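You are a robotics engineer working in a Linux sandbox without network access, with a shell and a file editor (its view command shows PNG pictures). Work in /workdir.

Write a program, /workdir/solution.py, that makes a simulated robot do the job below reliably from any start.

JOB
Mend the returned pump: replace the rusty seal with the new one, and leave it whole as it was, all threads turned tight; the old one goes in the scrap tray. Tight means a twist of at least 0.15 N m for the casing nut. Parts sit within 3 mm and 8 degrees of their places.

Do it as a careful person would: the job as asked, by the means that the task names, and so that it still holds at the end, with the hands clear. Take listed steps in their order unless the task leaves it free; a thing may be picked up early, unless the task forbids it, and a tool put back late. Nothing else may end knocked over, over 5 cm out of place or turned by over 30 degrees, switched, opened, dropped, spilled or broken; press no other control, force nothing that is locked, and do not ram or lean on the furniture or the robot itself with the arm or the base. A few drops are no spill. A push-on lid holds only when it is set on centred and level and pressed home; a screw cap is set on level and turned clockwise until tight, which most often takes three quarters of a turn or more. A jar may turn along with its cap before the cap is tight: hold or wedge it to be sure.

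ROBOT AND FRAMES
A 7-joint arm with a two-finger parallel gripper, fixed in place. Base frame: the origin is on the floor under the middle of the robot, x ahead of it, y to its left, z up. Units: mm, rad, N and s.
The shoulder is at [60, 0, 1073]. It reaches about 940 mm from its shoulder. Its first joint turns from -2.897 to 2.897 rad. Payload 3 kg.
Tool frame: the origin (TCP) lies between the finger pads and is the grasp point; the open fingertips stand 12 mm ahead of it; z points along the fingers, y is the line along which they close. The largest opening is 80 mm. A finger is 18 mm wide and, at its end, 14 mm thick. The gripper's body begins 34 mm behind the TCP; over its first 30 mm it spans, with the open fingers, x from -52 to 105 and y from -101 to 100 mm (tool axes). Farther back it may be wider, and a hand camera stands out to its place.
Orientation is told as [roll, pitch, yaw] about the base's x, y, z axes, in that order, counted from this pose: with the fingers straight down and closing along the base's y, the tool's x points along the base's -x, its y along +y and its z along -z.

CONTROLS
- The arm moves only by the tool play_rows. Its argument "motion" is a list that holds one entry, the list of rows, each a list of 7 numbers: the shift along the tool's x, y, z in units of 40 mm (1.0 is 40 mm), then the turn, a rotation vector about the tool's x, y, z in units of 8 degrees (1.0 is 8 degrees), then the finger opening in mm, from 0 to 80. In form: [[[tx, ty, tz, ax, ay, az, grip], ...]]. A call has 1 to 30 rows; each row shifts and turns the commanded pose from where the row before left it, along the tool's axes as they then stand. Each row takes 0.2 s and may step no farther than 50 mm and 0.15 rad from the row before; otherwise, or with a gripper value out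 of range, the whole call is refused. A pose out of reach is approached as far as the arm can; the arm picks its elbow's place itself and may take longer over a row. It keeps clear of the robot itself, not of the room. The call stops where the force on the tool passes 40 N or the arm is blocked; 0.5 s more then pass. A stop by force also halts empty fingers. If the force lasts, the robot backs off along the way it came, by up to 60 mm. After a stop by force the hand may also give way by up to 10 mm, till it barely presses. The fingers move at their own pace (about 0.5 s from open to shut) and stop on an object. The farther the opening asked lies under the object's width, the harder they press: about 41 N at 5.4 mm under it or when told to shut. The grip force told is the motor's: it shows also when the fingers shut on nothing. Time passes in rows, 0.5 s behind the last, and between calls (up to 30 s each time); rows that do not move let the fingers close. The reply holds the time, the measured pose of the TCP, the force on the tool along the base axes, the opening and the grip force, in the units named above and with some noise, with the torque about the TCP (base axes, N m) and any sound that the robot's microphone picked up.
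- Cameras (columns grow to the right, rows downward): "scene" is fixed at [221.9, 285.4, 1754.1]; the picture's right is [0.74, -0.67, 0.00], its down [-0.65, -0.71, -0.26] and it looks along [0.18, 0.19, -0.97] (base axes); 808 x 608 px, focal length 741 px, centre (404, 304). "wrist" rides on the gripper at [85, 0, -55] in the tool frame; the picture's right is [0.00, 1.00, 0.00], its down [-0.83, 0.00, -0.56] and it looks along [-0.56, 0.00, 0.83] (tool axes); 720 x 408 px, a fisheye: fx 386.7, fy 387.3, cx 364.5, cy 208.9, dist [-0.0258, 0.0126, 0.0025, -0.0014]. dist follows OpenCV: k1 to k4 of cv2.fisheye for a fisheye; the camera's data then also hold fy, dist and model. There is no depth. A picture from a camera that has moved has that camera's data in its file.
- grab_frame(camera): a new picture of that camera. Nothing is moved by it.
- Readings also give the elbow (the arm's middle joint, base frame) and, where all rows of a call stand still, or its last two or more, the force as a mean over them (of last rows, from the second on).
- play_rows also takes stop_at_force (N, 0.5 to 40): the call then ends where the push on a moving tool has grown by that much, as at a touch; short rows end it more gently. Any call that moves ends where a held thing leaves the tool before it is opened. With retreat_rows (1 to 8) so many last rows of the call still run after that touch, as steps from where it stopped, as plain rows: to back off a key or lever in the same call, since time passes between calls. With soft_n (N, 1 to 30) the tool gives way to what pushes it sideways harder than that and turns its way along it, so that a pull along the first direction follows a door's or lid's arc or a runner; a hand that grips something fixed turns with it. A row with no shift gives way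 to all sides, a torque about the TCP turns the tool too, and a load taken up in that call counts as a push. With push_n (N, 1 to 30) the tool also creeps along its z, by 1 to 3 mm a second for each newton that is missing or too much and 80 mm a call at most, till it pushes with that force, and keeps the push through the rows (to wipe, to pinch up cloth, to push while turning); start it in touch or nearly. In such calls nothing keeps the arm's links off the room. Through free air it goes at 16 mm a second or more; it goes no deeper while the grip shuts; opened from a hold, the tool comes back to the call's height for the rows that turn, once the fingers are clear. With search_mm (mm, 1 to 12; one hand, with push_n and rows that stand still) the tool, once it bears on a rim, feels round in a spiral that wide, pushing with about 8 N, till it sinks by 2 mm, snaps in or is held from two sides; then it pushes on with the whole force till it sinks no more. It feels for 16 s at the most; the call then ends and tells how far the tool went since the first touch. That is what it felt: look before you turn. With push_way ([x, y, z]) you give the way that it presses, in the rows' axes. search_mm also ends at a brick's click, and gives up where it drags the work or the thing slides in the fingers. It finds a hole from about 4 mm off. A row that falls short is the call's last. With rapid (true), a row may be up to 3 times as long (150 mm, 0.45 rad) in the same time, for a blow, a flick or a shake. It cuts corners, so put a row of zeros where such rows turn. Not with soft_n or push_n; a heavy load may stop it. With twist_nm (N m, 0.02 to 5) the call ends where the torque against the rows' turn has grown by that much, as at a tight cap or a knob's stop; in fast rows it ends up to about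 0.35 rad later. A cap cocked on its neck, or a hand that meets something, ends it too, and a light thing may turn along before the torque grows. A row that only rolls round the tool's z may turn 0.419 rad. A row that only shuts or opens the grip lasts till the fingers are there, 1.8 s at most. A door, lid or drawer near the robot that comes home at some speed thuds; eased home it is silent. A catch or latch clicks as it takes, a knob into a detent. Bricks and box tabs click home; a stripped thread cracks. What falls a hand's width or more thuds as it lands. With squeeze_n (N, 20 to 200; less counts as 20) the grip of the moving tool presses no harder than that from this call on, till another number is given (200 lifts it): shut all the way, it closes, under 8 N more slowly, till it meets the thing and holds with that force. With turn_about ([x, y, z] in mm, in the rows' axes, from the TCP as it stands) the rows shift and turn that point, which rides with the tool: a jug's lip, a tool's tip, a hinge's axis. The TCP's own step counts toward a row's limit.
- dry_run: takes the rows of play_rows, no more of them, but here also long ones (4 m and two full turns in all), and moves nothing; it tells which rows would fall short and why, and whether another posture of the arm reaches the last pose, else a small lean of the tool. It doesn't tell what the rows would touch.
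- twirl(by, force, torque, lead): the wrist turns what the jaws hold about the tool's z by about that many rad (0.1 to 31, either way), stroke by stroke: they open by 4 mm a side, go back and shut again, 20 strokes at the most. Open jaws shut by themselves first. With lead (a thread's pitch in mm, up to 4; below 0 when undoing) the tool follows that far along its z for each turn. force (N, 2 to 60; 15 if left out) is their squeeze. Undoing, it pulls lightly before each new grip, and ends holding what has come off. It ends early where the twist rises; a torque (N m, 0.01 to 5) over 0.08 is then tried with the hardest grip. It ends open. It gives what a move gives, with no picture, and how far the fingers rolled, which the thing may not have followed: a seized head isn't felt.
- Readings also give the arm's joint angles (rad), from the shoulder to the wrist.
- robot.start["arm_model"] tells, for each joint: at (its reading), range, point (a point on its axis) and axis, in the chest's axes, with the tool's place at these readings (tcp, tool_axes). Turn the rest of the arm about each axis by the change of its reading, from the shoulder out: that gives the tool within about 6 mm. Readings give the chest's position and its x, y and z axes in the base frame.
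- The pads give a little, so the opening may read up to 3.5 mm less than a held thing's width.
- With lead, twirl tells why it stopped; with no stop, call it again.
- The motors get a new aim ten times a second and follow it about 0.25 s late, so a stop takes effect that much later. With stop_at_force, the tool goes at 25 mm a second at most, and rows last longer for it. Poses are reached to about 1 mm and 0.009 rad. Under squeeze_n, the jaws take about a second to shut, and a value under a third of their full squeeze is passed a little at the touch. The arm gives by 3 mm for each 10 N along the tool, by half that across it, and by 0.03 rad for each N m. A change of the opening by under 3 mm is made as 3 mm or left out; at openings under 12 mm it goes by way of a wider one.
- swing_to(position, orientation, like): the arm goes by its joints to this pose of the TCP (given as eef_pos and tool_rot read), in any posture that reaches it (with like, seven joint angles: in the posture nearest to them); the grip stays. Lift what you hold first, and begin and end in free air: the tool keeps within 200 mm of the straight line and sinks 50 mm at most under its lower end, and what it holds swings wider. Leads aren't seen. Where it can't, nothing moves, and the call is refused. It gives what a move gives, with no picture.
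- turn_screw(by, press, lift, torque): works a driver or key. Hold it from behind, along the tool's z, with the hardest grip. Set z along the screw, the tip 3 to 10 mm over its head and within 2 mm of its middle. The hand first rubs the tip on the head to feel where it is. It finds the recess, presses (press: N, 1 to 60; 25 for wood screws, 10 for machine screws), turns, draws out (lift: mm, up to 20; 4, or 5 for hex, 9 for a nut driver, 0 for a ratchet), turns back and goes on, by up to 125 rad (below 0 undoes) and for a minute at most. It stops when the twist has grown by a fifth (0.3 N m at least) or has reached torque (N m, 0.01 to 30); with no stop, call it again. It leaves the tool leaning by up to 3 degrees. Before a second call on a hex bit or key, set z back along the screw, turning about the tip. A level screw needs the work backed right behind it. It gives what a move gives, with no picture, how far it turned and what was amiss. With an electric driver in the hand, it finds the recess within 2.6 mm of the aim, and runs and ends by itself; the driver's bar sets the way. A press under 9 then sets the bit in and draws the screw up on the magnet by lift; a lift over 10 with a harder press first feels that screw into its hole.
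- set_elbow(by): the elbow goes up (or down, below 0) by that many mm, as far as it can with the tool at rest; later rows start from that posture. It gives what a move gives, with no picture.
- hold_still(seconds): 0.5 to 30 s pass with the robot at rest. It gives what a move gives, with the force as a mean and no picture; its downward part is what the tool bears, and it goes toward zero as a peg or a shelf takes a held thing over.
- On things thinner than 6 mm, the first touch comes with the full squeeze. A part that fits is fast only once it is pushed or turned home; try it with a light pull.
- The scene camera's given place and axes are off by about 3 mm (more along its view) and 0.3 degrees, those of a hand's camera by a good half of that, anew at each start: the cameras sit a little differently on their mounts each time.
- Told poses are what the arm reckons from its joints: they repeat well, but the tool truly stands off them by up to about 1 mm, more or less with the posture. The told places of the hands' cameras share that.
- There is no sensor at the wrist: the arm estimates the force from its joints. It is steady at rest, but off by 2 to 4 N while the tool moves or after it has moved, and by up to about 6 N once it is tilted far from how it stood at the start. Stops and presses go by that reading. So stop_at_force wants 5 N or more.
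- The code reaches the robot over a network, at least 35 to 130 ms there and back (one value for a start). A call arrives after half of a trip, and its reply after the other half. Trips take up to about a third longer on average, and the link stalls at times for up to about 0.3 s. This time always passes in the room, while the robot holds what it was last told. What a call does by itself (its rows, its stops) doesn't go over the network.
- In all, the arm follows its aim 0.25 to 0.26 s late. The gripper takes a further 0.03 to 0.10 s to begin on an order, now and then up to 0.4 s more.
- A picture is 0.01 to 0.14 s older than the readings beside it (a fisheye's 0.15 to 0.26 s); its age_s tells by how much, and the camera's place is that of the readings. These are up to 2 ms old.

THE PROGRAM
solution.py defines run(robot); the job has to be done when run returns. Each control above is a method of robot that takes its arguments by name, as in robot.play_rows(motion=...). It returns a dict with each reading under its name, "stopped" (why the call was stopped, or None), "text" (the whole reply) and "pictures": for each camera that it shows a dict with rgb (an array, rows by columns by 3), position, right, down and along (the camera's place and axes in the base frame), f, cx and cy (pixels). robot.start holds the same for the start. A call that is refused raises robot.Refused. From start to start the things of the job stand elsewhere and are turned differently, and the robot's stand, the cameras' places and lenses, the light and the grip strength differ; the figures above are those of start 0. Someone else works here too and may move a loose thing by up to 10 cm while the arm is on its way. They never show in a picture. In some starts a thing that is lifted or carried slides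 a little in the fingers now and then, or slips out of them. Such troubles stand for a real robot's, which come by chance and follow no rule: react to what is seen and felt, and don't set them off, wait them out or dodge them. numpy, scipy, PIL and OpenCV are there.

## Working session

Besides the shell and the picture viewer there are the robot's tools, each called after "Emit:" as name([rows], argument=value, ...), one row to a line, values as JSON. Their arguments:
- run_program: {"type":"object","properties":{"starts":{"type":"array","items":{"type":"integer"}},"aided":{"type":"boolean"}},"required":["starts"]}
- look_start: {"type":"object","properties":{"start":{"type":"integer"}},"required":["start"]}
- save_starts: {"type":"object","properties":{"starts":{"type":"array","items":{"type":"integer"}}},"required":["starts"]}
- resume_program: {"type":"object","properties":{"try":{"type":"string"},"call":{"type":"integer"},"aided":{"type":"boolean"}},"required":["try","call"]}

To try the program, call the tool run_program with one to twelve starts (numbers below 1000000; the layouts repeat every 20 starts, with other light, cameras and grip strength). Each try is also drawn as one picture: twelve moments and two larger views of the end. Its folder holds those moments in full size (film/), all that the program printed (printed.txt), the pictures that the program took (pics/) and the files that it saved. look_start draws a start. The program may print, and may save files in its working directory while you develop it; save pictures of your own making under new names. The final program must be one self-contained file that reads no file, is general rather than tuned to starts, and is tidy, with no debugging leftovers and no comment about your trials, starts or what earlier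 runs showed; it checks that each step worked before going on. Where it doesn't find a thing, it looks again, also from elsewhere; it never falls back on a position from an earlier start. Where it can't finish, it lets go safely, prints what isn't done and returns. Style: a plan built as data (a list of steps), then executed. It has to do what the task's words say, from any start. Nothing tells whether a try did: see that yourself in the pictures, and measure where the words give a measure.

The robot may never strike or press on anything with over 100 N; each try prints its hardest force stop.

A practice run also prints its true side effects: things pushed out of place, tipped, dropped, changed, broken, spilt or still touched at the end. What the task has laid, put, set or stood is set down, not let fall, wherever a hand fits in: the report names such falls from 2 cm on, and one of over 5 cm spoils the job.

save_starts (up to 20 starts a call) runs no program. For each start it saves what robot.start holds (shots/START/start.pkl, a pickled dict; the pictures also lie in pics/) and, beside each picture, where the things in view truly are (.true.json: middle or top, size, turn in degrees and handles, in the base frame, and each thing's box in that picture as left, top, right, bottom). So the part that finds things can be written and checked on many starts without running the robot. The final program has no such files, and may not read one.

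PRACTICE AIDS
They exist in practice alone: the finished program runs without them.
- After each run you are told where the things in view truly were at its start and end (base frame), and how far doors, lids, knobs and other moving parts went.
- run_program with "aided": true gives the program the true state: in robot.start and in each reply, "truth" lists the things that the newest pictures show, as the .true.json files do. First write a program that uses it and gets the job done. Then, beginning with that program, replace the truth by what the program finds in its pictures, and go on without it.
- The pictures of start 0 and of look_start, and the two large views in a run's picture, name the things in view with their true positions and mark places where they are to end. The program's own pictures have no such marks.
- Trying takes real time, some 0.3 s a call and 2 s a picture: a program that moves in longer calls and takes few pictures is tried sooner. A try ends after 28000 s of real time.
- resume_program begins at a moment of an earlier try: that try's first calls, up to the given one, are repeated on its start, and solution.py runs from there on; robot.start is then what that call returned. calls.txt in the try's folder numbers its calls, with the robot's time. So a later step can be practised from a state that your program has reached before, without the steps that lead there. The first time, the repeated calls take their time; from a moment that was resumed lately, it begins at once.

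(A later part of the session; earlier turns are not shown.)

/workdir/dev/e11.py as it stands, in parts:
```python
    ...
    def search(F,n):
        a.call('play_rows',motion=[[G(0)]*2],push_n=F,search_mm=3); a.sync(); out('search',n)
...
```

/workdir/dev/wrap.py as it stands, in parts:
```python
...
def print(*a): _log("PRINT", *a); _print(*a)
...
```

```bash
cd /workdir && sed -n 720,1180p solution.py
```

```text
        across = np.cross(UP, along)
        middle, reaches = pose.carry(kind.height / 2 * UP), points @ across
        point = middle + aside * along + ((reaches.min() + reaches.max()) / 2 - middle @ across) * across
        hand, lift = hand_at(point + higher * UP, bearing(along), tilt, np.ptp(reaches), points)
        if hand is not None:
            askew = abs(np.sin(2 * yaw) * np.sin(pose.tilt))
            options.append((10 * askew + 4 * abs(tilt) + 0.5 * (abs(aside) + lift + higher), hand, np.ptp(reaches)))
    return options


def hands_behind(points, way, floor):
    """Poses and openings of the hand with a fingertip just behind a part's points, ready to push it along a way."""
    across = np.cross(UP, way)
    for aside, tilt, quarter, side in product((0.0, -6.5, 6.5), PICK_TILTS, (1, 3, 0, 2), (0, 1, -1)):
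        hand = hand_pose(np.zeros(3), bearing(way) + quarter * np.pi / 2, tilt)
        hand = hand.shifted((floor - hand_floor(hand)) * UP)
        end = hand.carry((FINGER_END + 40 * Y) * (1, side, 1) if side else FINGER_END * (1, 2, 1) - 14 * Y)
        lowest = end[:, 2].min()
        tip = end[end[:, 2] < lowest + 6].mean(axis=0)
        hand = hand.shifted(((points @ way).min() - (end @ way).max() - 2.0) * way
                            + ((points.mean(axis=0) - tip) @ across + aside) * across)
        for height in sorted({lowest, max(lowest, floor + PLATE_TOP + 1.6)}):
            if height < points[:, 2].mean() + 3.0:
                yield hand.shifted((height - lowest) * UP), 80.0 * abs(side)


class BenchMap:
    """Where the bench around the pump is bare, on a grid."""
    CELL, SPAN = 2.5, 640.0

    def __init__(self, middle):
        offsets = np.arange(-self.SPAN, self.SPAN, self.CELL)
        self.points = at_height(middle, BENCH) + np.stack(
            [*np.meshgrid(offsets, offsets, indexing="ij"), np.zeros((len(offsets),) * 2)], axis=-1)
        self.bare = self.distances(middle) < 105

    def add(self, shot):
        count, labels, stats, _ = cv2.connectedComponentsWithStats(shot.masks["bench"].astype(np.uint8))
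        wide = (stats[:, cv2.CC_STAT_AREA] > 0.03 * labels.size) & (np.arange(count) > 0)
        self.bare |= shot.sample(wide[labels], self.points) & shot.shows(self.points)

    def cells(self, points):
        index = np.rint((np.asarray(points)[..., :2] - self.points[0, 0, :2]) / self.CELL).astype(int)
        return tuple(np.moveaxis(np.clip(index, 0, len(self.bare) - 1), -1, 0))

    def distances(self, point):
        return np.hypot(self.points[..., 0] - point[0], self.points[..., 1] - point[1])

    def inside(self, pose, size):
        return over(pose, size, self.points)

    def past_front(self):
        """Which cells lie beyond the bench's front edge, as seen from the robot."""
        offsets, distances = self.points - SHOULDER, self.distances(SHOULDER)
        degrees = np.degrees(np.arctan2(offsets[..., 1], offsets[..., 0])).astype(int)
        front = np.full(361, np.inf)
        np.minimum.at(front, degrees[self.bare], distances[self.bare])
        return distances > front[degrees]


def depths(mask):
    """For each cell of a mask, how far in mm the nearest cell outside it is."""
    return cv2.distanceTransform(mask.astype(np.uint8), cv2.DIST_L2, cv2.DIST_MASK_PRECISE) * BenchMap.CELL


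def over(pose, size, points):
    """Which points lie over a rectangle of this size."""
    return np.all(np.abs(pose.inverse().carry(points)[..., :2]) < np.array(size) / 2, axis=-1)


class Room:
    """The heights of what stands on the bench, and the room that this leaves.
    Whatever is on or behind the bench and neither bare nor known is taken to rise steeply from its edge."""

    def __init__(self, bench, floor, things):
        self.bench, self.floor = bench, floor
        patches, _ = ndimage.label(~ndimage.binary_closing(bench.bare, iterations=3))
        foreign = (patches > 0) & (np.bincount(patches.ravel())[patches] * bench.CELL ** 2 > 1200)
        self.from_edge = depths(~foreign)
        heights = 12.0 * foreign + 2.0 * depths(foreign) * bench.past_front()
        solids = [pose.carry(solid.points) for model, pose in things for solid in model]
        tops = [max(round(points[:, 2].max() - self.floor, 1), 0.0) for points in solids]
        for points, top in zip(solids, tops):
            corners = cv2.convexHull(np.stack(bench.cells(points)[::-1], axis=1).astype(np.int32))
            heights = np.maximum(heights, cv2.fillConvexPoly(np.zeros_like(heights), corners, top))
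        self.levels = np.unique(np.float32([*np.arange(0.0, 280.0, 8.0), *tops]))
        self.heights, self.gaps = np.float32(heights), {}

    def gaps_at(self, layer):
        """For each cell, how far it is from anything higher than a level; inside that, less than zero."""
        if layer not in self.gaps:
            free, half = self.heights <= self.levels[layer], self.bench.CELL / 2
            self.gaps[layer] = np.where(free, depths(free) - half, half - depths(~free))
        return self.gaps[layer]

    def gap_of_hand(self, hand, opening):
        """The least level distance from the hand and wrist to anything that reaches up to it."""
        if not within_reach(hand):
            return -np.inf
        middles, radii = wrist_discs(hand)
        points = np.concatenate([middles, hand.carry(hand_points(opening))])
        radii = np.pad(radii, (0, len(points) - len(radii)))
        layers = np.maximum(np.searchsorted(self.levels, points[:, 2] - self.floor - 1.0) - 1, 0)
        rows, columns = self.bench.cells(points)
        return min((self.gaps_at(layer)[rows, columns] - radii)[layers == layer].min() for layer in set(layers))


# ---------------------------------------------------------------------- arm

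SHIFT_UNIT, TURN_UNIT, SHUT = 40.0, np.radians(8.0), 0.0
GIVE = 0.3
OVERLOOK = BENCH + 330


class Arm:
    """Moves, grips and pictures. aim is the commanded pose, from which all rows count."""

    def __init__(self, robot):
        self.robot, self.state = robot, robot.start
        self.opening = float(np.clip(robot.start["grip_width"], 0.0, 80.0))
        self.least_width = None
        self.aim, self.mount = self.pose, np.zeros(6)

    @property
    def pose(self):
        return Pose(np.array(self.state["eef_pos"], float),
                    Rotation.from_euler("xyz", self.state["tool_rot"]).as_matrix() @ FINGERS_DOWN)

    @property
    def wrist(self):
        return self.state["joint angles"][6]

    @property
    def wound(self):
        """Whether the upper arm has twisted so far that its joints may soon be at their ends."""
        first, _, third = self.state["joint angles"][:3]
        twist = max(abs(first - bearing(self.pose.p - SHOULDER)), abs(third))
        return twist > (1.3 if self.least_width is None else 1.9)

    @property
    def width(self):
        return self.state["grip_width"]

    @property
    def lifting_force(self):
        return self.state["force"][2]

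    def call(self, control, **arguments):
        """Run a control; tells whether it ran to its end."""
        self.state = getattr(self.robot, control)(**arguments)
        if self.state["stopped"] or control in ("twirl", "swing_to") or "push_n" in arguments:
            self.aim = self.pose
        if self.least_width is not None and self.width < self.least_width:
            self.least_width, self.aim = None, self.pose
            raise Trouble("the part slipped out of the fingers")
        return not self.state["stopped"]

    def play(self, rows, **options):
        for first in range(0, len(rows), 30):
            some = np.array(rows[first:first + 30], float)
            for row in some:
                self.aim = self.aim @ Pose(row[:3] * SHIFT_UNIT, turn(row[3:6] * TURN_UNIT))
            self.opening = some[-1, 6]
            if not self.call("play_rows", motion=[some.tolist()], **options):
                return False
        return True

    def way(self, start, target, step=45.0):
        """Poses along a straight line; the hand turns the way that the wrist's range allows."""
        shift = target.p - start.p
        sweep = nearest_angle(bearing(target.p - SHOULDER) - bearing(self.aim.p - SHOULDER), 0.0)
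        yaw = nearest_angle(hand_yaw(target) - hand_yaw(start), 0.0)
        if abs(yaw) > 0.3:
            yaw = nearest_angle(yaw, self.wrist + sweep - WRIST_MIDDLE)
        lean = turn_of(start.R.T @ spin(-yaw) @ target.R)
        count = int(max(np.linalg.norm(shift) / step, np.hypot(yaw, 1.2 * np.linalg.norm(lean)) / 0.13)) + 1
        return [Pose(start.p + shift * share, spin(yaw * share) @ start.R @ turn(lean * share))
                for share in np.arange(1, count + 1) / count]

    def rows_along(self, poses):
        moves = [before.inverse() @ after for before, after in zip([self.aim, *poses], poses)]
        return [[*(move.p / SHIFT_UNIT), *(turn_of(move.R) / TURN_UNIT), self.opening] for move in moves]

    def rows_to(self, target, step=45.0):
        return self.rows_along(self.way(self.aim, target, step))

    def go(self, target, step=45.0, **options):
        """A move through free air, where the measured pose also tells something about the aim."""
        free = self.play(self.rows_to(target, step), **options)
        shift, twist = self.pose.p - self.aim.p, turn_of(self.pose.R @ self.aim.R.T)
        share = 1.0 if np.linalg.norm(shift) > 2.5 or np.linalg.norm(twist) > 0.02 else 0.3
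        self.aim = Pose(self.aim.p + share * shift, turn(share * twist) @ self.aim.R)
        return free

    def reach(self, target, within=2.5, step=45.0, **options):
        """Go to a pose, and correct what is left over."""
        for _ in range(3):
            free = self.go(target, step, **options)
            miss = np.linalg.norm(self.pose.p - target.p)
            if free and miss < within:
                return
        if not free or miss > 4.0:
            raise Trouble("the hand did not get to its place")

    def rise(self, z):
        if self.pose.p[2] < z - 5:
            self.reach(Pose(at_height(self.aim.p, z), self.aim.R), within=20.0)

    def is_over(self, target):
        return apart(self.pose.p, target.p) < 8 and np.linalg.norm(turn_of(self.pose.R.T @ target.R)) < 0.1

    def route(self, target, height):
        """The stops on the way up to a safe height, which a leaning hand raises, across, and down to the target,
        each with how nearly it has to be met. If the straight way is out of reach, the hand turns nearer to the robot.
        """
        stops = []
        if not self.is_over(target):
            height += 150 * max(np.pi - min(self.aim.tilt, target.tilt) - 0.6, 0.0)
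            risen, above = at_least(self.aim, height), at_least(target, height)
            if self.pose.p[2] < height - 5:
                stops.append((risen, 20.0))
            if any(too_far(hand) for hand in self.way(risen, above)[1:-2]):
                nearer = at_height(SHOULDER, above.p[2]) + 520 * heading(bearing(target.p - SHOULDER))
                stops += [(Pose(nearer, risen.R), 20.0), (Pose(nearer, above.R), 20.0)]
            if target.p[2] < height - 5:
                stops.append((above, 8.0))
        return [*stops, (target, 2.5)]

    def can_travel(self, target, height):
        poses = [self.aim]
        for stop, _ in self.route(target, height):
            poses += [*self.way(poses[-1], stop)[3:-1:4], stop]
        rows = np.array(self.rows_along(poses[1:])[:30], float)
        verdict = self.robot.dry_run(motion=[rows.tolist()])["text"]
        return "would fall short" not in verdict or self.wound and "another posture of the arm reaches" in verdict

    def travel(self, target, height):
        if self.wound and not self.is_over(target):
            self.unwind(target)
        for stop, within in self.route(target, height):
            self.reach(stop, within)

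    def unwind(self, target):
        """High over the bench, swing to a plain posture that faces the target."""
        ahead = bearing(target.p - SHOULDER)
        self.rise(OVERLOOK)
        with suppress(self.robot.Refused):
            self.call("swing_to", position=(at_height(SHOULDER, OVERLOOK) + 550 * heading(ahead)).tolist(),
                      orientation=Rotation.from_matrix(target.R @ FINGERS_DOWN).as_euler("xyz").tolist(),
                      like=[ahead, 0.2, 0.0, 1.8, 0.0, 1.5, nearest_angle(ahead - hand_yaw(target), WRIST_MIDDLE)])

    def nudge(self, down, step=2.0, **options):
        """Shift the commanded pose straight down, whatever load the arm is under."""
        count = int(abs(down) / step) + 1
        shift = self.aim.R.T @ UP * -down / count / SHIFT_UNIT
        return self.play([[*shift, 0, 0, 0, self.opening]] * count, **options)

    def still(self, opening):
        return [[0, 0, 0, 0, 0, 0, opening]]

    def roll(self, angle, opening, rate=0.41):
        count = int(abs(angle) / rate) + 1
        return [[0, 0, 0, 0, 0, angle / count / TURN_UNIT, opening]] * count

    def jaws(self, opening):
        self.least_width = None
        if opening != self.opening:
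            self.play(self.still(opening))

    def grip(self, width):
        """Shut the jaws on a part of this width; from now on its loss is noticed."""
        self.jaws(SHUT)
        if not width - 4.5 < self.width < width + 2.0:
            raise Trouble(f"the jaws shut to {self.width:.1f} mm instead of {width:.0f} mm")
        self.least_width = self.width - 5.0

    def look(self, camera="wrist"):
        self.call("hold_still", seconds=0.5)
        picture = self.robot.grab_frame(camera=camera)["pictures"][camera]
        return Shot(picture, self.mount, self.pose, self.width) if camera == "wrist" else Shot(picture)


# ------------------------------------------------------------------ looking

SEEN = 0.33


class Lookout:
    """What is known of the bench, and the ways to learn it."""

    def __init__(self, robot):
        self.robot, self.arm = robot, Arm(robot)
        self.pump = self.tray = self.bench = self.held = None
        self.failed_hands = []
        self.parts = {part.name: part for part in [
            *(Part(f"nut {k + 1}", NUT, stud=k) for k in range(3)),
            Part("cover", COVER), Part("clip", CLIP), Part("impeller", IMPELLER),
            Part("rusty seal", OLD_SEAL), Part("new seal", NEW_SEAL, "lost")]}

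    @property
    def level(self):
        return self.pump.p[2]

    @property
    def cruise(self):
        """The height at which the hand and what it holds pass over everything. A lost part may lie on the pump."""
        tops = [part.top for part in self.placed("loose")]
        tops += [BENCH + STUD_TIP + 1.5 * part.kind.radius for part in self.placed("lost")]
        return max([BENCH + STUD_TIP + 4, *tops]) + (80 if self.held is not None and self.held.kind is COVER else 45)

    def placed(self, place, without=None):
        return [part for part in self.parts.values() if part.place == place and part is not without]

    def pump_model(self, without=None):
        model = list(BODY)
        for part in self.placed("pump", without):
            model += raised(part.kind.model, part.kind.seat, *part.seat(Pose(np.zeros(3))).p[:2])
        return model

    def things(self, without=None):
        """The models and poses of all that is known to stand on the bench."""
        loose = [(part.kind.model, part.pose) for part in self.placed("loose", without)]
        return [(self.pump_model() + MOUNTING, self.pump), (TRAY_WALLS, self.tray), *loose]

    def room(self, without=None):
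        return Room(self.bench, self.level, [(PLATE, self.pump), *self.things(without)])

    def floor_at(self, spot):
        """The point under a spot on which a loose part rests."""
        on_plate, in_tray = over(self.pump, np.add(PLATE_SIZE, 8), spot), over(self.tray, TRAY_SIZE, spot)
        decks = [drum.top for drum in self.pump_model() if drum.radius > max(apart(spot, self.pump.p), 20)]
        return at_height(spot, self.level + max(PLATE_TOP * on_plate, TRAY_FLOOR * in_tray, *decks))

    def stud_yaw(self, offset):
        """Of the hand's yaws that stand at an offset to a stud, the easiest for the wrist."""
        return min((self.pump.yaw + bearing(way) + offset for way in STUD_WAYS),
                   key=lambda yaw: wrist_strain(self.pump.p, yaw + 0.5))

    def overlook(self, point, yaw, height=OVERLOOK):
        for hand in viewings(at_height(point, BENCH), yaw, height):
            if self.arm.can_travel(hand, height):
                self.arm.travel(hand, height)
                break
        return self.arm.look()

    def fitted_pump(self, shot, reach=0.0, step=1.0):
        turned = [Pose(self.pump.p, spin(yaw) @ self.pump.R) for yaw in np.linspace(-0.3, 0.3, 31)]
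        pose = best_of([shot], self.pump_model(), turned, disc(reach, step)) if reach else self.pump
        return fit([shot], self.pump_model(), pose, (1.5, 1.5, 0, 0, 0, 0.03), reaches=(6, 4, 3, 2, 1.5, 1.5))

    def measure_pump(self, shot):
        """Correct the pump's pose. If it is far off, find the pump again and have the step start over."""
        for reach in (0.0, 4.0):
            pose, met = self.fitted_pump(shot, reach)
            if met > 0.25:
                self.pump = pose
                return
        pose, met = self.fitted_pump(self.overlook(self.pump.p, bearing(self.pump.p - SHOULDER)), 110.0, 2.5)
        self.pump = pose if met > SEEN else self.pump
        raise Trouble("the pump is not as it was")

    def view_pump(self, yaw):
        self.arm.travel(hand_pose(at_height(self.pump.p, self.cruise), yaw), self.cruise)
        return self.arm.look()

    def height_on_pump(self, part, shot):
        """How far over its seat a part sits on its shaft or stud, or None if it is not there."""
        seat, model = part.seat(self.pump), part.kind.model
        shot.in_front = [(self.pump_model(without=part), self.pump)]
        level, _ = best_placed([shot], model, seat, np.arange(-1, 36, 0.3)[:, None] * UP)
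        for play in ((0.3, 0.3, 1.0, 0, 0, 0), (1.0, 1.0, 1.0, 0.15, 0.15, 0)):
            pose, met = fit([shot], model, level, play)
            if pose.p[2] > seat.p[2] - 2 and believable([shot], part.kind, pose, met):
                return pose.p[2] - seat.p[2]
        return None

    def sight_pump(self):
        """Candidates for the pump from one picture after another."""
        yield from pumps_in(Shot(self.robot.start["pictures"]["scene"]))
        for sweep in (0.0, 0.6, 1.1, -0.6):
            yield from pumps_in(self.overlook(SHOULDER + 480 * heading(sweep), sweep, BENCH + 450))
            yield from pumps_in(self.arm.look("scene"))

    def survey(self):
        """Find the pump, set the hand's camera right on it, map the bench and find the tray and the new seal."""
        for sighting in self.sight_pump():
            ahead = bearing(sighting.p - SHOULDER)
            far = [self.overlook(sighting.p, ahead)]
            near = [pose for pose in pumps_in(far[0]) if apart(pose.p, sighting.p) < 60]
            if near:
                break
        else:
            raise Missing("the pump is nowhere to be seen")
        far += [self.overlook(near[0].p + 110 * heading(ahead + way), ahead + yaw)
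                for way, yaw in ((1.6, -1.4), (3.1, 0.0), (-1.6, 1.6))]
        close = []
        for yaw, aside, height in ((2.9, 0, 210), (1.5, 60, 225), (1.5, -60, 225), (0.0, 0, 210), (-1.5, 0, 210)):
            point = at_height(near[0].p, BENCH + height) + aside * heading(ahead + yaw + np.pi / 2)
            self.arm.travel(hand_pose(point, ahead + yaw), BENCH + 200)
            close.append(self.arm.look())
        model = self.pump_model()
        pose, _ = best_placed(close, model, near[0], disc(6, 1))
        pose, met = fit(close + far, model, pose, (3, 3, 2, 0, 0, 0.05), mount=self.arm.mount,
                        reaches=(9, 7, 5, 4, 3, 2, 1.5, 1.5, 1.5))
        if met < 0.35:
            raise Trouble("the pump's outline does not fit the pictures")
        self.pump, self.bench = square_to_plate(pose, far), BenchMap(pose.p)
        for shot in far + [Shot(self.robot.start["pictures"]["scene"])]:
            self.bench.add(shot)
        self.find_tray(far)
        self.bench.bare |= self.bench.inside(self.tray, np.add(TRAY_SIZE, 30))
        self.find(self.parts["new seal"], far)

    def lookouts(self, near, shots=()):
        """Pictures of the bench, from near a point at first and then from all around the pump."""
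        yield from shots
        if near is not None:
            for yaw in (0.0, 1.5):
                yield self.overlook(near, bearing(near - SHOULDER) + yaw)
        ahead = bearing(self.pump.p - SHOULDER)
        for way, yaw in ((1.6, 0.0), (3.1, 1.5), (-1.6, 0.0), (-1.6, -1.3), (0.0, 1.5), (1.6, 1.5)):
            point = self.pump.p + (190 if way else 120) * heading(ahead + way)
            yield self.overlook(point, bearing(point - SHOULDER) + yaw)
            yield self.arm.look("scene")

    def find_tray(self, shots=()):
        for shot in self.lookouts(None if self.tray is None else self.tray.p, shots):
            tray = tray_in(shot)
            if tray is not None and apart(tray.p, self.pump.p) < 480:
                self.tray = tray
                return shot
        raise Missing("the scrap tray is nowhere to be seen")

    def find(self, part, shots=()):
        """Search for a part on its seat, where it was last, all over the bench, and on and around the pump."""
        last, part.place = None if part.pose is None else part.middle, "lost"
        if last is not None and last[2] > self.level + 80:
            if self.height_on_pump(part, self.view_pump(self.stud_yaw(np.pi))) is not None:
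                part.place = "pump"
                return
        tried = []
        for spot in self.suspects(part, last, shots):
            room = self.room()
            if room.from_edge[self.bench.cells(spot)] > 3 and all(apart(spot, other) > 10 for other in tried):
                tried.append(spot)
                if self.identify(part, spot, room):
                    return
        raise Missing(f"the {part.name} is nowhere to be seen")

    def find_missing(self):
        for part in self.placed("lost"):
            self.find(part)

    def suspects(self, part, last, shots):
        """Spots at which a part may lie, the likelier ones first."""
        kind = part.kind
        if last is not None and (last[2] < self.level + kind.height + 20 or apart(last, self.pump.p) < 30):
            yield last
        for count, shot in enumerate(self.lookouts(last, shots)):
            shot.in_front = []
            self.bench.add(shot)
```

```bash
cd /workdir && sed -n 1180,1500p solution.py
```

```text
            self.bench.add(shot)
            for colour in kind.colours:
                shot.in_front = self.things() + [(PLATE, self.pump)] * (colour in ("other", "dull"))
                spots = shot.blobs(colour, self.level + 0.6 * kind.height, *kind.area)
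                yield from sorted(spots, key=lambda spot: apart(spot, self.pump.p if last is None else last))
            if count == 1 and last is not None:
                yield self.pump.p
        yield from (self.pump.carry(68 * heading(angle)) for angle in YAWS)

    def overlaps(self, kind, pose):
        """Whether a part at this pose would lie inside something else."""
        inside = np.zeros(len(kind.core), bool)
        for model, other in self.things():
            points = (other.inverse() @ pose).carry(kind.core)
            inside |= hidden(model, points + 0.01, points)
        return inside.mean() > 0.3

    def close_views(self, spot, room):
        """Two pictures of a spot, from as near as there is room and from different sides."""
        arm, shots, into_pump, inward = self.arm, [], self.pump.inverse(), heading(bearing(SHOULDER - spot))
        yaws = sorted(YAWS, key=lambda yaw: wrist_strain(spot, yaw))
        for lift, pull_in, yaw in product((65, 110, 160, 210), (0, 40, 80, 120), yaws):
            hand = hand_pose(spot + lift * UP + pull_in * inward, yaw)
            ray = hand.inverse().carry(spot) - EYE
            screened = hidden(PUMP_BULK, into_pump.carry(hand.carry(EYE)), into_pump.carry(spot))
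            if (ray @ SIGHT > 0.9 * np.linalg.norm(ray) and (not screened or apart(spot, self.pump.p) < 40)
                    and all(abs(nearest_angle(yaw - hand_yaw(shot.hand), 0.0)) > 1.0 for shot in shots)
                    and room.gap_of_hand(hand, 80.0) > 8 and arm.can_travel(hand, self.cruise)):
                arm.travel(at_least(hand, self.cruise), self.cruise)
                arm.jaws(80.0)
                if not arm.go(hand, stop_at_force=10):
                    arm.rise(arm.pose.p[2] + 20)
                shots.append(arm.look())
                shots[-1].in_front = self.things()
                if len(shots) == 2:
                    break
        return shots

    def identify(self, part, spot, room):
        """Look whether a part lies near a spot, and which way up."""
        kind, perched = part.kind, apart(spot, self.pump.p) < 40
        floor = self.floor_at(self.pump.p if perched else spot)
        shots = self.close_views(floor + kind.height * UP, room)
        at_an_edge = abs(room.gaps_at(0)[self.bench.cells(spot)]) < kind.radius + 5
        pose, met = lying_pose(shots, kind, floor, kind.rests + (PROPPED if at_an_edge else ()), perched)
        telling = any(shot.sample(shot.masks[kind.colours[0]], pose.carry(kind.points)[None]).mean() > 0.04
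                      for shot in shots)
        if not (telling or kind is COVER) or not believable(shots, kind, pose, met) or self.overlaps(kind, pose):
            return False
        part.place, part.pose = "loose", pose
        return True


def square_to_plate(pump, shots):
    """The pump's pose, turned by whole studs so that its axes are those of its base plate."""
    def bench_in_corners(pose):
        corners = pose.carry([[(x, y, PLATE_TOP) for x, y in product((-58, -50, 50, 58), repeat=2)]])
        return sum(np.sum(shot.sample(shot.masks["bench"], corners) & shot.shows(corners)) for shot in shots)
    return min((Pose(pump.p, spin(bearing(way)) @ pump.R) for way in STUD_WAYS), key=bench_in_corners)


def believable(shots, kind, pose, met):
    """Whether a fitted outline is met well enough and filled with the part's colour in every picture.
    The cover's colour tells nothing, as it is much like the bench's."""
    points = pose.carry(kind.core)
    for shot in [] if kind is COVER else shots:
        shown = points[shot.shows(points)][None]
        if shown.size > 30 and sum(shot.sample(shot.masks[colour], shown).mean() for colour in kind.colours) < 0.35:
            return False
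    return met > (0.7 * SEEN if "brass" in kind.colours else SEEN)


def lying_pose(shots, kind, spot, rests, perched):
    """Of the ways in which a part can rest near a spot, the one that the pictures show, and the share of edges met.
    A perched part may rest on anything, and so at any height."""
    step = float(np.clip(kind.radius / 8, 1.2, 3.5 if perched else 2.5))
    shifts = disc(40.0 if perched or kind is COVER else 16.0, step)
    if perched and kind.radius > 20:
        shifts = np.concatenate([shifts + lift * UP for lift in np.arange(-0.45, 0.7, 0.11) * kind.radius])
    soft, found = [shot.softened(1.1 * step) for shot in shots], []
    for tilt, roll in rests:
        yaws = YAWS if np.sin(tilt) > 0.01 else YAWS[:8] if kind is COVER else YAWS[:1]
        poses = [kind.resting(spin(yaw) @ turn(tilt * Y) @ spin(roll), spot) for yaw in yaws]
        guesses = [best_placed(soft, kind.model, pose, shifts, every=int(step)) for pose in poses]
        play = (3, 3, 3, 0.15, 0.15, 0.15) if perched or (tilt and kind.radius > 20) else (3, 3, 1, 0.05, 0.05, 0.15)
        for pose, _ in sorted(guesses, key=lambda guess: -guess[1])[:3]:
            pose, met = fit(shots, kind.model, pose, play, reaches=(7, 5, 4, 3, 2, 1.5, 1.5, 1.5))
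            found.append((best_placed(shots, kind.model, pose)[1], pose, met))
    _, pose, met = max(found, key=lambda entry: entry[0])
    return Pose(pose.p, spin(pose.yaw)) if pose.tilt < 0.06 else pose, met


# ----------------------------------------------------------------- handling

class Handler(Lookout):
    """Takes loose parts and sets them down."""

    def grasp_for(self, part):
        """The hand pose and the width at which to take a loose part, or None if there is no room."""
        room, kind = self.room(without=part), part.kind
        first_yaw = part.pose.yaw if kind is COVER else self.stud_yaw(np.pi)
        for options, least, enough in ((grasps, 3.0, 18.0), (cramped_grasps, -1.0, 7.0)):
            rated = []
            for cost, hand, width in options(kind, part.pose, first_yaw):
                gap = room.gap_of_hand(hand, opening_for(width))
                if gap > least:
                    rated.append((cost - 18 * min(gap / enough, 1.0), hand, width))
            for _, hand, width in sorted(rated, key=lambda option: option[0]):
                if self.promising(hand):
                    return hand, width
        return None

    def shove_for(self, part):
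        """The hand's pose, its opening and the shift with which a fingertip pushes a part into more room, or None."""
        room, points, radius = self.room(without=part), part.pose.carry(part.kind.points), part.kind.radius
        if points[:, 2].min() > self.level + TRAY_RIM:
            return None
        from_low, from_high = (room.gaps_at(np.searchsorted(room.levels, z)) for z in (PLATE_TOP + 1, TRAY_RIM + 3))

        def ease(shift):
            cell = self.bench.cells(part.middle + shift)
            return (min(from_low[cell], radius + 20) + min(from_high[cell], radius + 50)
                    - 0.4 * max(apart(part.middle + shift, SHOULDER) - 640, 0.0))

        shifts = [length * heading(angle) for length, angle in product((15.0, 30.0, 50.0), YAWS)]
        for shift in sorted(shifts, key=ease, reverse=True):
            gaps = from_low[self.bench.cells(part.middle + np.linspace(0, 1, 8)[:, None] * shift)]
            if ease(shift) > ease(0.0) + 3 and gaps.min() > min(gaps[0], radius) - 3:
                for hand, opening in hands_behind(points, heading(bearing(shift)), self.level):
                    if (all(room.gap_of_hand(hand.shifted(share * shift), opening) > 0 for share in (0, 1, 0.5))
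                            and self.promising(hand)):
                        return hand, opening, shift
        return None

    def promising(self, hand):
        return not any(alike(hand, other) for other in self.failed_hands) and self.arm.can_travel(hand, self.cruise)

    def hover(self, hand, opening):
        """Bring the hand to just above a pose, with its jaws at an opening."""
        self.arm.jaws(min(opening, self.arm.opening))
        self.arm.travel(hand.shifted(60 * UP), self.cruise)
        self.arm.jaws(opening)

    def examine(self, part):
        """Measure a loose part from just above the place where it should be; tells whether it is there."""
        kind, shots = part.kind, [self.arm.look()]
        shots[0].in_front = self.things(without=part)
        pose, _ = best_placed(shots, kind.model, part.pose, disc(10, 0.7))
        pose, met = fit(shots, kind.model, pose, (2, 2, 0.3, 0, 0, 0.1 * (kind is COVER or pose.tilt > LEANING)))
        there = believable(shots, kind, pose, met)
        part.place, part.pose = ("loose", pose) if there else ("lost", part.pose)
        return there

    def measure_held(self, shot):
        """Check that the held part still sits in the hand as it was taken, and refine its place there."""
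        part, hand = self.held, shot.hand
        model, taken, twist = part.kind.model, hand @ part.pose, 0.03 * (part.kind is COVER)
        pad = hand.carry(PAD * UP)
        tipped = [Pose(pad + frame @ (taken.p - pad), frame @ taken.R)
                  for frame in (turn(hand.R[:, 1] * angle) for angle in np.arange(-0.24, 0.25, 0.04))]
        slid = best_of([shot], model, tipped, disc(7, 0.5, hand.R[:, 0], hand.axis))
        _, slid_met = fit([shot], model, slid, (1.5, 1, 1.5, 0, 0.05, twist), hand.R)
        pose, _ = best_placed([shot], model, taken, disc(1.5, 0.25, hand.R[:, 0], hand.R[:, 1]))
        pose, met = fit([shot], model, pose, (0.5, 0.5, 0.3, 0, 0.003, twist), hand.R, reaches=(2, 1.5, 1.5, 1.5))
        if met < max(0.15, 0.65 * slid_met):
            raise Trouble(f"the {part.name} has shifted in the fingers")
        part.pose = hand.inverse() @ pose
        shot.in_front = [(model, pose)]

    def take(self, part, pose, width):
        self.arm.grip(width)
        self.held, part.place, part.pose = part, "hand", self.arm.pose.inverse() @ pose

    def release(self, place):
        part, self.held = self.held, None
        part.place, part.pose = place, self.arm.pose @ part.pose
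        self.arm.jaws(opening_for(self.arm.width + 1.0))

    def come_down(self, target, gaps):
        """Approach slowly from above, in stages."""
        for gap in gaps:
            if not self.arm.go(target.shifted(gap * UP), step=12.0 if gap > 5 else 3.0, stop_at_force=10):
                if self.arm.pose.p[2] > target.p[2] + gap + 1.5:
                    raise Trouble("the hand touched something on its way down")

    def pick_up(self, part):
        """Take a loose part, or note it as lost if it is not in its place. If there is no room for that, make some."""
        for examined in (False, True):
            grasp = self.grasp_for(part)
            if grasp is None:
                self.make_room(part)
                return
            hand, width = grasp
            self.hover(hand, opening_for(width))
            if not examined and not self.examine(part):
                return
        part.place = "lost"
        self.failed_hands.append(hand)
        self.come_down(hand, (22, 7, 0))
        self.take(part, part.pose, width)
        self.failed_hands.clear()
        if not self.arm.go(self.arm.aim.shifted(25 * UP), step=12.0):
            raise Trouble(f"the {part.name} is caught")

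    def make_room(self, part):
        """Move the cover if it is in the way of a part; else push the part itself toward the open."""
        cover = self.parts["cover"]
        if cover in self.placed("loose", part) and apart(cover.middle, part.middle) < 130:
            self.pick_up(cover)
            if self.held is cover:
                self.park()
        else:
            self.shove(part)
        self.find_missing()

    def shove(self, part):
        plan, part.place = self.shove_for(part), "lost"
        if plan is None:
            self.failed_hands.clear()
            raise Trouble(f"there is no room for the hand at the {part.name}")
        hand, opening, shift = plan
        self.hover(hand, opening)
        self.failed_hands.append(hand)
        self.come_down(hand, (22, 7, 0))
        self.arm.go(hand.shifted(shift), step=3.0, stop_at_force=8)
        part.pose = part.pose.shifted(self.arm.pose.p - hand.p)
        self.arm.go(self.arm.aim.shifted(-3.0 * heading(bearing(shift))))
        self.arm.rise(self.cruise)

    def free_spots(self, part):
        """Places on the bench near the hand that leave room around a part and its neighbours, the best first."""
        kind, room, bench = part.kind, self.room(), self.bench
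        from_pump, from_shoulder = bench.distances(self.pump.p), bench.distances(SHOULDER)
        lack = (np.maximum(kind.radius + 45 - room.gaps_at(0), 0) + np.maximum(kind.radius + 80 - room.from_edge, 0)
                + np.maximum(kind.radius + 140 - from_pump, 0) + np.maximum(abs(from_shoulder - 540) - 170, 0))
        for other in self.placed("loose"):
            if COVER in (kind, other.kind):
                lack += np.maximum(150 - bench.distances(other.middle), 0)
        cost = bench.distances(self.arm.aim.p) + 0.3 * from_pump + 8 * lack
        cost[bench.inside(self.tray, TRAY_SIZE)] = np.inf
        spots = bench.points[::5, ::5].reshape(-1, 3)[cost[::5, ::5].argsort(axis=None)[:300]]
        return [at_height(spot, self.level) for spot in spots]

    def landing_at(self, spots):
        """The hand's pose for putting the held part on the first spot that has room, and the fall that is left.
        A part that comes to lie on its side is laid so that the next grasp can set it upright."""
        part, room, opening = self.held, self.room(), opening_for(self.arm.width + 1.0)

        def roomy(hand, width):
            return all(room.gap_of_hand(hand @ Pose(np.zeros(3), spin(roll)), opening_for(width)) > 12
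                       for roll in (-0.3, 0.3))

        for _, rest, fall in landings(part.kind, part.pose):
            lying = rest @ part.pose
            next_grasps = grasps(part.kind, lying) if lying.tilt > part.kind.steady else []
            next_grasps = [(hand, width) for cost, hand, width in next_grasps if cost < next_grasps[0][0] + 20]
            for spot in spots:
                frames = [Pose(spot, spin(hand_yaw(self.arm.aim) + yaw)) for yaw in YAWS]
                gaps = np.array([room.gap_of_hand(frame @ rest, opening) for frame in frames])
                for k in np.argsort(np.minimum(YAWS, 2 * np.pi - YAWS) - np.minimum(gaps, 22)):
                    if (gaps[k] > 8
                            and (not next_grasps or any(roomy(frames[k] @ hand, width) for hand, width in next_grasps))
                            and self.arm.can_travel(frames[k] @ rest, self.cruise)):
                        return frames[k] @ rest, fall
        raise Trouble(f"there is no room to put the {part.name} down")

    def set_down(self, spots):
        arm, part = self.arm, self.held
        hand, fall = self.landing_at(spots)
        arm.travel(hand.shifted(40 * UP), self.cruise)
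        self.come_down(hand, (14,))
        for _ in range(4):
            before = arm.pose.p[2]
            arm.go(hand.shifted(-4 * UP * (fall < 0.5)), step=1.3, stop_at_force=6)
            if arm.pose.p[2] < hand.p[2] + 1.5 or arm.pose.p[2] > before - 0.6:
                break
        self.release("loose")
        if part.pose.tilt < 0.1 and hand.tilt > np.pi - 0.1 and fall < 2.0:
            part.pose = Pose(self.floor_at(part.pose.p), spin(part.pose.yaw))
        else:
            part.place = "lost"
        arm.reach(arm.aim.shifted((part.kind.height + 25) * UP), within=8.0)

    def park(self):
        self.set_down(self.free_spots(self.held))


# ------------------------------------------------------------------- repair

FINGERTIP, DEEPEST, SEATED = 12.3, STUD_TIP - 42, 1.4
PITCH, THREAD, STROKE, TIGHT = 1.0, 6.0, 4.7, 0.18
WRIST_HIGH, WRIST_LOW = 1.5, -3.1
PROBES = [np.zeros(3), *(0.8 * heading(k * np.pi / 3) for k in (0, 2, 4, 1, 3, 5))]


class Job(Handler):
    """The steps of the repair. Each goes by where its part is, so that it can be tried again after a mishap."""

    def fetch(self, part, upright=True):
        """Get a part into the hand from wherever it is. To have it upright and centred in the upright hand,
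        it is set down and taken anew as often as that needs."""
        for _ in range(24):
            if part.place == "lost":
                self.find(part)
            elif part.place == "loose":
                self.pick_up(part)
            elif part.place == "pump" and part.kind is NUT:
                self.unscrew(part)
            elif part.place == "pump":
                self.pull_off(part)
            elif upright and (part.pose.tilt < np.pi - 0.08 or apart(part.pose.p, np.zeros(3)) > 3.0):
                self.park()
            else:
                return
        raise Trouble(f"the {part.name} cannot be taken as it has to be")

    def take_off(self, part):
        """Take a part off the pump and lay it aside."""
        if part.place == "pump" or apart(part.middle, self.pump.p) < 100:
            self.fetch(part, upright=False)
            self.park()
```

```bash
cd /workdir && sed -n 1500,1760p solution.py
```

```text
            self.park()

    def scrap(self, part):
        """Take a part off the pump and put it into the tray. If it fell in, it is set down anew where a hand fits."""
        self.find_tray()
        if part.place != "loose" or not self.in_tray(part) or self.grasp_for(part):
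            self.fetch(part, upright=False)
            self.set_down([self.floor_at(self.tray.carry((x, y, 0)))
                           for x, y in product((0, 15, -15, 30, -30), (0, 12, -12))])
            self.find_tray()
            self.find(part)
        if not self.in_tray(part):
            raise Trouble(f"the {part.name} is not in the tray")

    def in_tray(self, part):
        return over(self.tray, np.subtract(TRAY_SIZE, 15), part.middle) and part.middle[2] < self.level + TRAY_RIM

    def locate(self, part, yaw):
        """Measure where a part sits on the pump; returns its height over its seat."""
        shot = self.view_pump(yaw)
        self.measure_pump(shot)
        height = self.height_on_pump(part, shot)
        if height is None and part.pose is not None:
            part.place = "lost"
            raise Trouble(f"the {part.name} is not on the pump")
        height = 0.0 if height is None or height < SEATED else height
        part.pose = part.seat(self.pump).shifted(height * UP)
        return height

    def check_seated(self, part, yaw):
        if self.locate(part, yaw) > 0:
            raise Trouble(f"the {part.name} does not sit on its seat")

    def pull_off(self, part):
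        kind, arm = part.kind, self.arm
        yaw = self.stud_yaw(0.0 if kind is COVER else np.pi)
        self.locate(part, yaw)
        arm.jaws(opening_for(kind.width + 2.0 * (kind is IMPELLER)))
        hand = hand_pose(part.pose.p + kind.grip * UP, nearest_angle(self.pump.yaw, yaw, np.pi / 3))
        hand = at_least(hand, self.level + DEEPEST)
        arm.reach(at_least(hand.shifted(25 * UP), self.level + STUD_TIP + 22))
        self.come_down(hand, (18, 6, 0))
        self.take(part, part.pose, kind.width)
        arm.nudge(-14.0, step=2.0)
        if not arm.go(Pose(at_height(hand.p, self.cruise), hand.R), step=10.0):
            raise Trouble(f"the {part.name} does not come off")

    def hand_for(self, pose, yaw):
        """The hand pose, at about this yaw, that gives the held part a pose."""
        held, upright = self.held.pose, hand_pose(pose.p, yaw).R
        if self.held.kind is COVER:
            return min((Pose(pose.p, spin(bearing(way)) @ pose.R) @ held.inverse() for way in STUD_WAYS),
                       key=lambda hand: abs(nearest_angle(hand_yaw(hand) - yaw, 0.0)))
        frame = swing_between(upright @ held.axis, pose.axis) @ upright
        return Pose(pose.p - frame @ held.p, frame)

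    def line_up(self, part, yaw, entry):
        """Bring the held part over its seat and measure both; returns the hand's pose at the seat."""
        arm = self.arm
        above = self.hand_for(part.seat(self.pump), yaw)
        arm.travel(Pose(at_height(above.p, self.cruise), above.R), self.cruise)
        arm.reach(at_least(above.shifted((entry + 25) * UP), self.level + STUD_TIP + 30))
        shot = arm.look()
        self.measure_held(shot)
        if part.kind is not COVER:
            self.measure_pump(shot)
        seat = part.seat(self.pump)
        if part.kind is NUT:
            stud = seat.shifted(-NUT.seat * UP)
            stud, _ = best_placed([shot], STUD, stud, disc(2.5, 0.25))
            stud, met = fit([shot], STUD, stud, (1, 1, 0, 0, 0, 0), reaches=(2, 1.5, 1.5))
            seat = stud.shifted(NUT.seat * UP) if met > 0.4 else seat
        return self.hand_for(seat, yaw)

    def thread(self, hand, entry):
        """Feel the held part onto the tip of its shaft or studs, which it meets entry mm over the hand's goal."""
        self.come_down(hand, (entry + 16, entry + 8))
        for offset in PROBES:
            self.come_down(hand.shifted(offset), (entry + 3,))
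            if self.push_to(hand.p[2] + entry - 5.0, 10.0) < 2.0:
                return
            self.arm.nudge(-3.5, step=4.0)
        raise Trouble(f"the {self.held.name} does not go on")

    def push_to(self, z, force):
        """Push down until the hand is at this height or bears this force; returns what is left to go."""
        arm, idle = self.arm, self.arm.lifting_force
        arm.nudge(arm.pose.p[2] - z, step=1.3, stop_at_force=force)
        for _ in range(12):
            left, spare = arm.pose.p[2] - z, force - (arm.lifting_force - idle)
            if left < 0.6 or spare < 3:
                break
            arm.nudge(min(left + 0.5, GIVE * spare), step=1.5)
        left = arm.pose.p[2] - z
        arm.nudge(arm.aim.p[2] - arm.pose.p[2], step=3.0)
        return left

    def press_home(self, part, force):
        """Press on a fitted part with the fingertips; tells by how much it stands too high."""
        arm = self.arm
        top = part.seat(self.pump).p + (part.kind.height + FINGERTIP) * UP
        hand = hand_pose(top, self.stud_yaw(np.pi))
        arm.travel(at_least(hand, self.level + SHAFT_TIP + 28), self.cruise)
        arm.jaws(13.0 if part.kind is not CLIP else 4.0)
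        self.come_down(hand, (8,))
        return self.push_to(top[2] - 1.5, force) - 1.5

    def fit_on_shaft(self, part):
        kind, yaw = part.kind, self.stud_yaw(np.pi)
        entry, force = SHAFT_TIP - kind.seat, 16.0 if kind is IMPELLER else 30.0
        self.fetch(part)
        hand = self.line_up(part, yaw, entry)
        self.thread(hand, entry)
        self.push_to(max(hand.p[2], self.level + DEEPEST), force)
        self.release("pump")
        if self.press_home(part, force) > 2.0:
            raise Trouble(f"the {part.name} is not home")
        self.check_seated(part, yaw)

    def fit_cover(self, part):
        yaw, entry = self.stud_yaw(0.0), STUD_TIP - COVER.seat - COVER_EARS
        if part.place == "loose":
            self.measure_pump(self.view_pump(yaw))
        self.fetch(part)
        hand = self.line_up(part, yaw, entry)
        self.thread(hand, entry)
        if self.push_to(hand.p[2] - 1.0, 18.0) > 2.5:
            raise Trouble("the cover does not go down over the studs")
        self.release("pump")
        self.check_seated(part, yaw)

    def wound_yaw(self, wrist):
        """The hand's yaw over the pump with the last joint at about this angle."""
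        return bearing(self.pump.p - SHOULDER) - wrist

    def wind_wrist(self, angle):
        self.arm.play(self.arm.roll(angle - self.arm.wrist, self.arm.opening))

    def stroke(self, point, angle):
        """Centre the open hand on a nut, turn the nut once, let go and turn back."""
        arm, opening = self.arm, opening_for(NUT.width)
        rows = (arm.rows_to(hand_pose(point, hand_yaw(arm.aim))) + arm.still(SHUT) + arm.roll(angle, SHUT)
                + arm.still(opening) + arm.roll(-angle, opening))
        if not arm.play(rows):
            raise Trouble("the hand was stopped while it turned a nut")

    def comes_free(self):
        """Pull lightly at the gripped nut, and leave it lifted if it follows."""
        before = self.arm.pose.p[2]
        self.arm.nudge(-3.0, step=3.5)
        if self.arm.pose.p[2] - before > 1.7:
            return True
        self.arm.nudge(3.0, step=3.5)
        return False

    def unscrew(self, part):
        arm, opening = self.arm, opening_for(NUT.width)
        height = self.locate(part, self.wound_yaw(WRIST_HIGH))
        grip = part.pose.p + NUT.grip * UP
        arm.jaws(opening)
        arm.reach(hand_pose(at_height(grip, self.cruise), hand_yaw(arm.aim)))
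        self.wind_wrist(WRIST_HIGH)
        self.come_down(hand_pose(grip, hand_yaw(arm.aim)), (22, 8, 0))
        seat, rise = part.seat(self.pump), PITCH * STROKE / (2 * np.pi)
        while height + rise < THREAD:
            self.stroke(seat.p + (NUT.grip + height + rise / 2) * UP, -STROKE)
            height += rise
        height = max(height, THREAD)
        for _ in range(8):
            arm.go(hand_pose(seat.p + (NUT.grip + height) * UP, hand_yaw(arm.aim)))
            arm.jaws(SHUT)
            arm.play(arm.roll(-STROKE, SHUT))
            held = arm.pose.inverse() @ seat.shifted(height * UP)
            if self.comes_free():
                self.take(part, arm.pose @ held, NUT.width)
                arm.go(arm.aim.shifted(16 * UP), step=4.0)
                return
            arm.play(arm.still(opening) + arm.roll(STROKE, opening))
        raise Trouble(f"the {part.name} does not come off")

    def screw_on(self, part):
        arm, yaw, entry = self.arm, self.wound_yaw(WRIST_LOW), STUD_TIP - NUT.seat
        self.fetch(part)
        hand = self.line_up(part, yaw, entry)
        self.thread(hand, entry)
        self.push_to(hand.p[2] + THREAD - 1.0, 7.0)
        self.release("pump")
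        self.wind_wrist(WRIST_LOW)
        grip, height = at_height(arm.aim.p, self.level + NUT.seat + NUT.grip), THREAD
        while height > -0.5:
            height -= PITCH * STROKE / (2 * np.pi)
            self.stroke(grip + max(height, 0.0) * UP, STROKE)
        for _ in range(3):
            arm.call("twirl", by=4.0, lead=PITCH, force=30, torque=TIGHT)
            if "twist" in (arm.state["stopped"] or ""):
                break
        else:
            raise Trouble(f"the {part.name} does not get tight")
        self.check_seated(part, yaw)

    def recover(self):
        """After a mishap, note what the hand has lost, get it into free air and lay aside what it holds."""
        arm = self.arm
        if self.held is not None and arm.least_width is None:
            part, self.held = self.held, None
            part.place, part.pose = "lost", arm.pose @ part.pose
        if self.held is None and arm.opening < arm.width:
            arm.jaws(opening_for(arm.width))
        arm.rise(self.cruise)
        if self.held is not None:
            part = self.held
            self.park()
            part.place = "lost"

    def withdraw(self):
        self.arm.rise(OVERLOOK)


# --------------------------------------------------------------------- plan

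NUTS = ("nut 1", "nut 2", "nut 3")
PLAN = [
    ("survey",),
    *(("take_off", part) for part in (*NUTS, "cover", "clip", "impeller")),
    ("scrap", "rusty seal"),
    *(("fit_on_shaft", part) for part in ("new seal", "impeller", "clip")),
    ("fit_cover", "cover"),
    *(("screw_on", nut) for nut in NUTS),
    ("withdraw",),
]
ATTEMPTS, SEARCHES = 10, 2


def carry_out(job, step):
    """Try a step until it works; tells whether it did."""
    action, *names = step
    troubles = []
    while len(troubles) < ATTEMPTS and sum(isinstance(trouble, Missing) for trouble in troubles) < SEARCHES:
        try:
            if troubles:
                job.recover()
            if names:
                job.find_missing()
            getattr(job, action)(*(job.parts[name] for name in names))
            return True
        except (Trouble, job.robot.Refused) as trouble:
            print(f"{' '.join(step)}: {trouble}")
            troubles.append(trouble)
    return False


def run(robot):
    job = Job(robot)
    for index, step in enumerate(PLAN):
        if not carry_out(job, step):
            carry_out(job, ("recover",))
            print("Not done:", "; ".join(" ".join(step) for step in PLAN[index:]))
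            return
    print("The pump has its new seal and is closed tight.")
```

```bash
cd /workdir && cat > dev/unused.py <<'EOF'
import ast, re, collections
src = open('solution.py').read()
tree = ast.parse(src)
names = collections.Counter()
for n in ast.walk(tree):
    if isinstance(n, ast.Name) and isinstance(n.ctx, ast.Load): names[n.id] += 1
    if isinstance(n, ast.Attribute) and isinstance(n.ctx, ast.Load): names[n.attr] += 1
    if isinstance(n, ast.Constant) and isinstance(n.value, str): names[n.value] += 1
for n in ast.walk(tree):
    if isinstance(n, (ast.FunctionDef, ast.ClassDef)) and not names[n.name] and not n.name.startswith('__'): print('unused def', n.name)
    if isinstance(n, (ast.Import, ast.ImportFrom)):
        for a in n.names:
            if not names[a.asname or a.name]: print('unused import', a.name)
    if isinstance(n, ast.Name) and isinstance(n.ctx, ast.Store) and not names[n.id] and n.id != '_': print('unused name', n.id, n.lineno)
    if isinstance(n, ast.Attribute) and isinstance(n.ctx, ast.Store) and not names[n.attr]: print('unused attr', n.attr, n.lineno)
    if isinstance(n, ast.FunctionDef):
        loads = {m.id for m in ast.walk(n) if isinstance(m, ast.Name) and isinstance(m.ctx, ast.Load)}
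        for m in ast.walk(n):
            if isinstance(m, ast.Name) and isinstance(m.ctx, ast.Store) and m.id not in loads and m.id != '_': print('unused local', n.name, m.id)
        for a in n.args.args:
            if a.arg not in loads and a.arg != 'self': print('unused arg', n.name, a.arg)
for k in ("bench","red","other","brass","blue","grey","rust","dull","silver","white"): print(k, names[k], end='; ')
print()
print([l for l in src.splitlines() if re.search(r'truth|open\(|pickle|imwrite|DEBUG|start \d|trial', l)])
EOF
python3 dev/unused.py; cp solution.py dev/solution_final_a.py; cp -r dev/src dev/src_final_a
```

```text
unused def run
bench 29; red 17; other 10; brass 5; blue 15; grey 6; rust 2; dull 4; silver 2; white 2; 
[]
```

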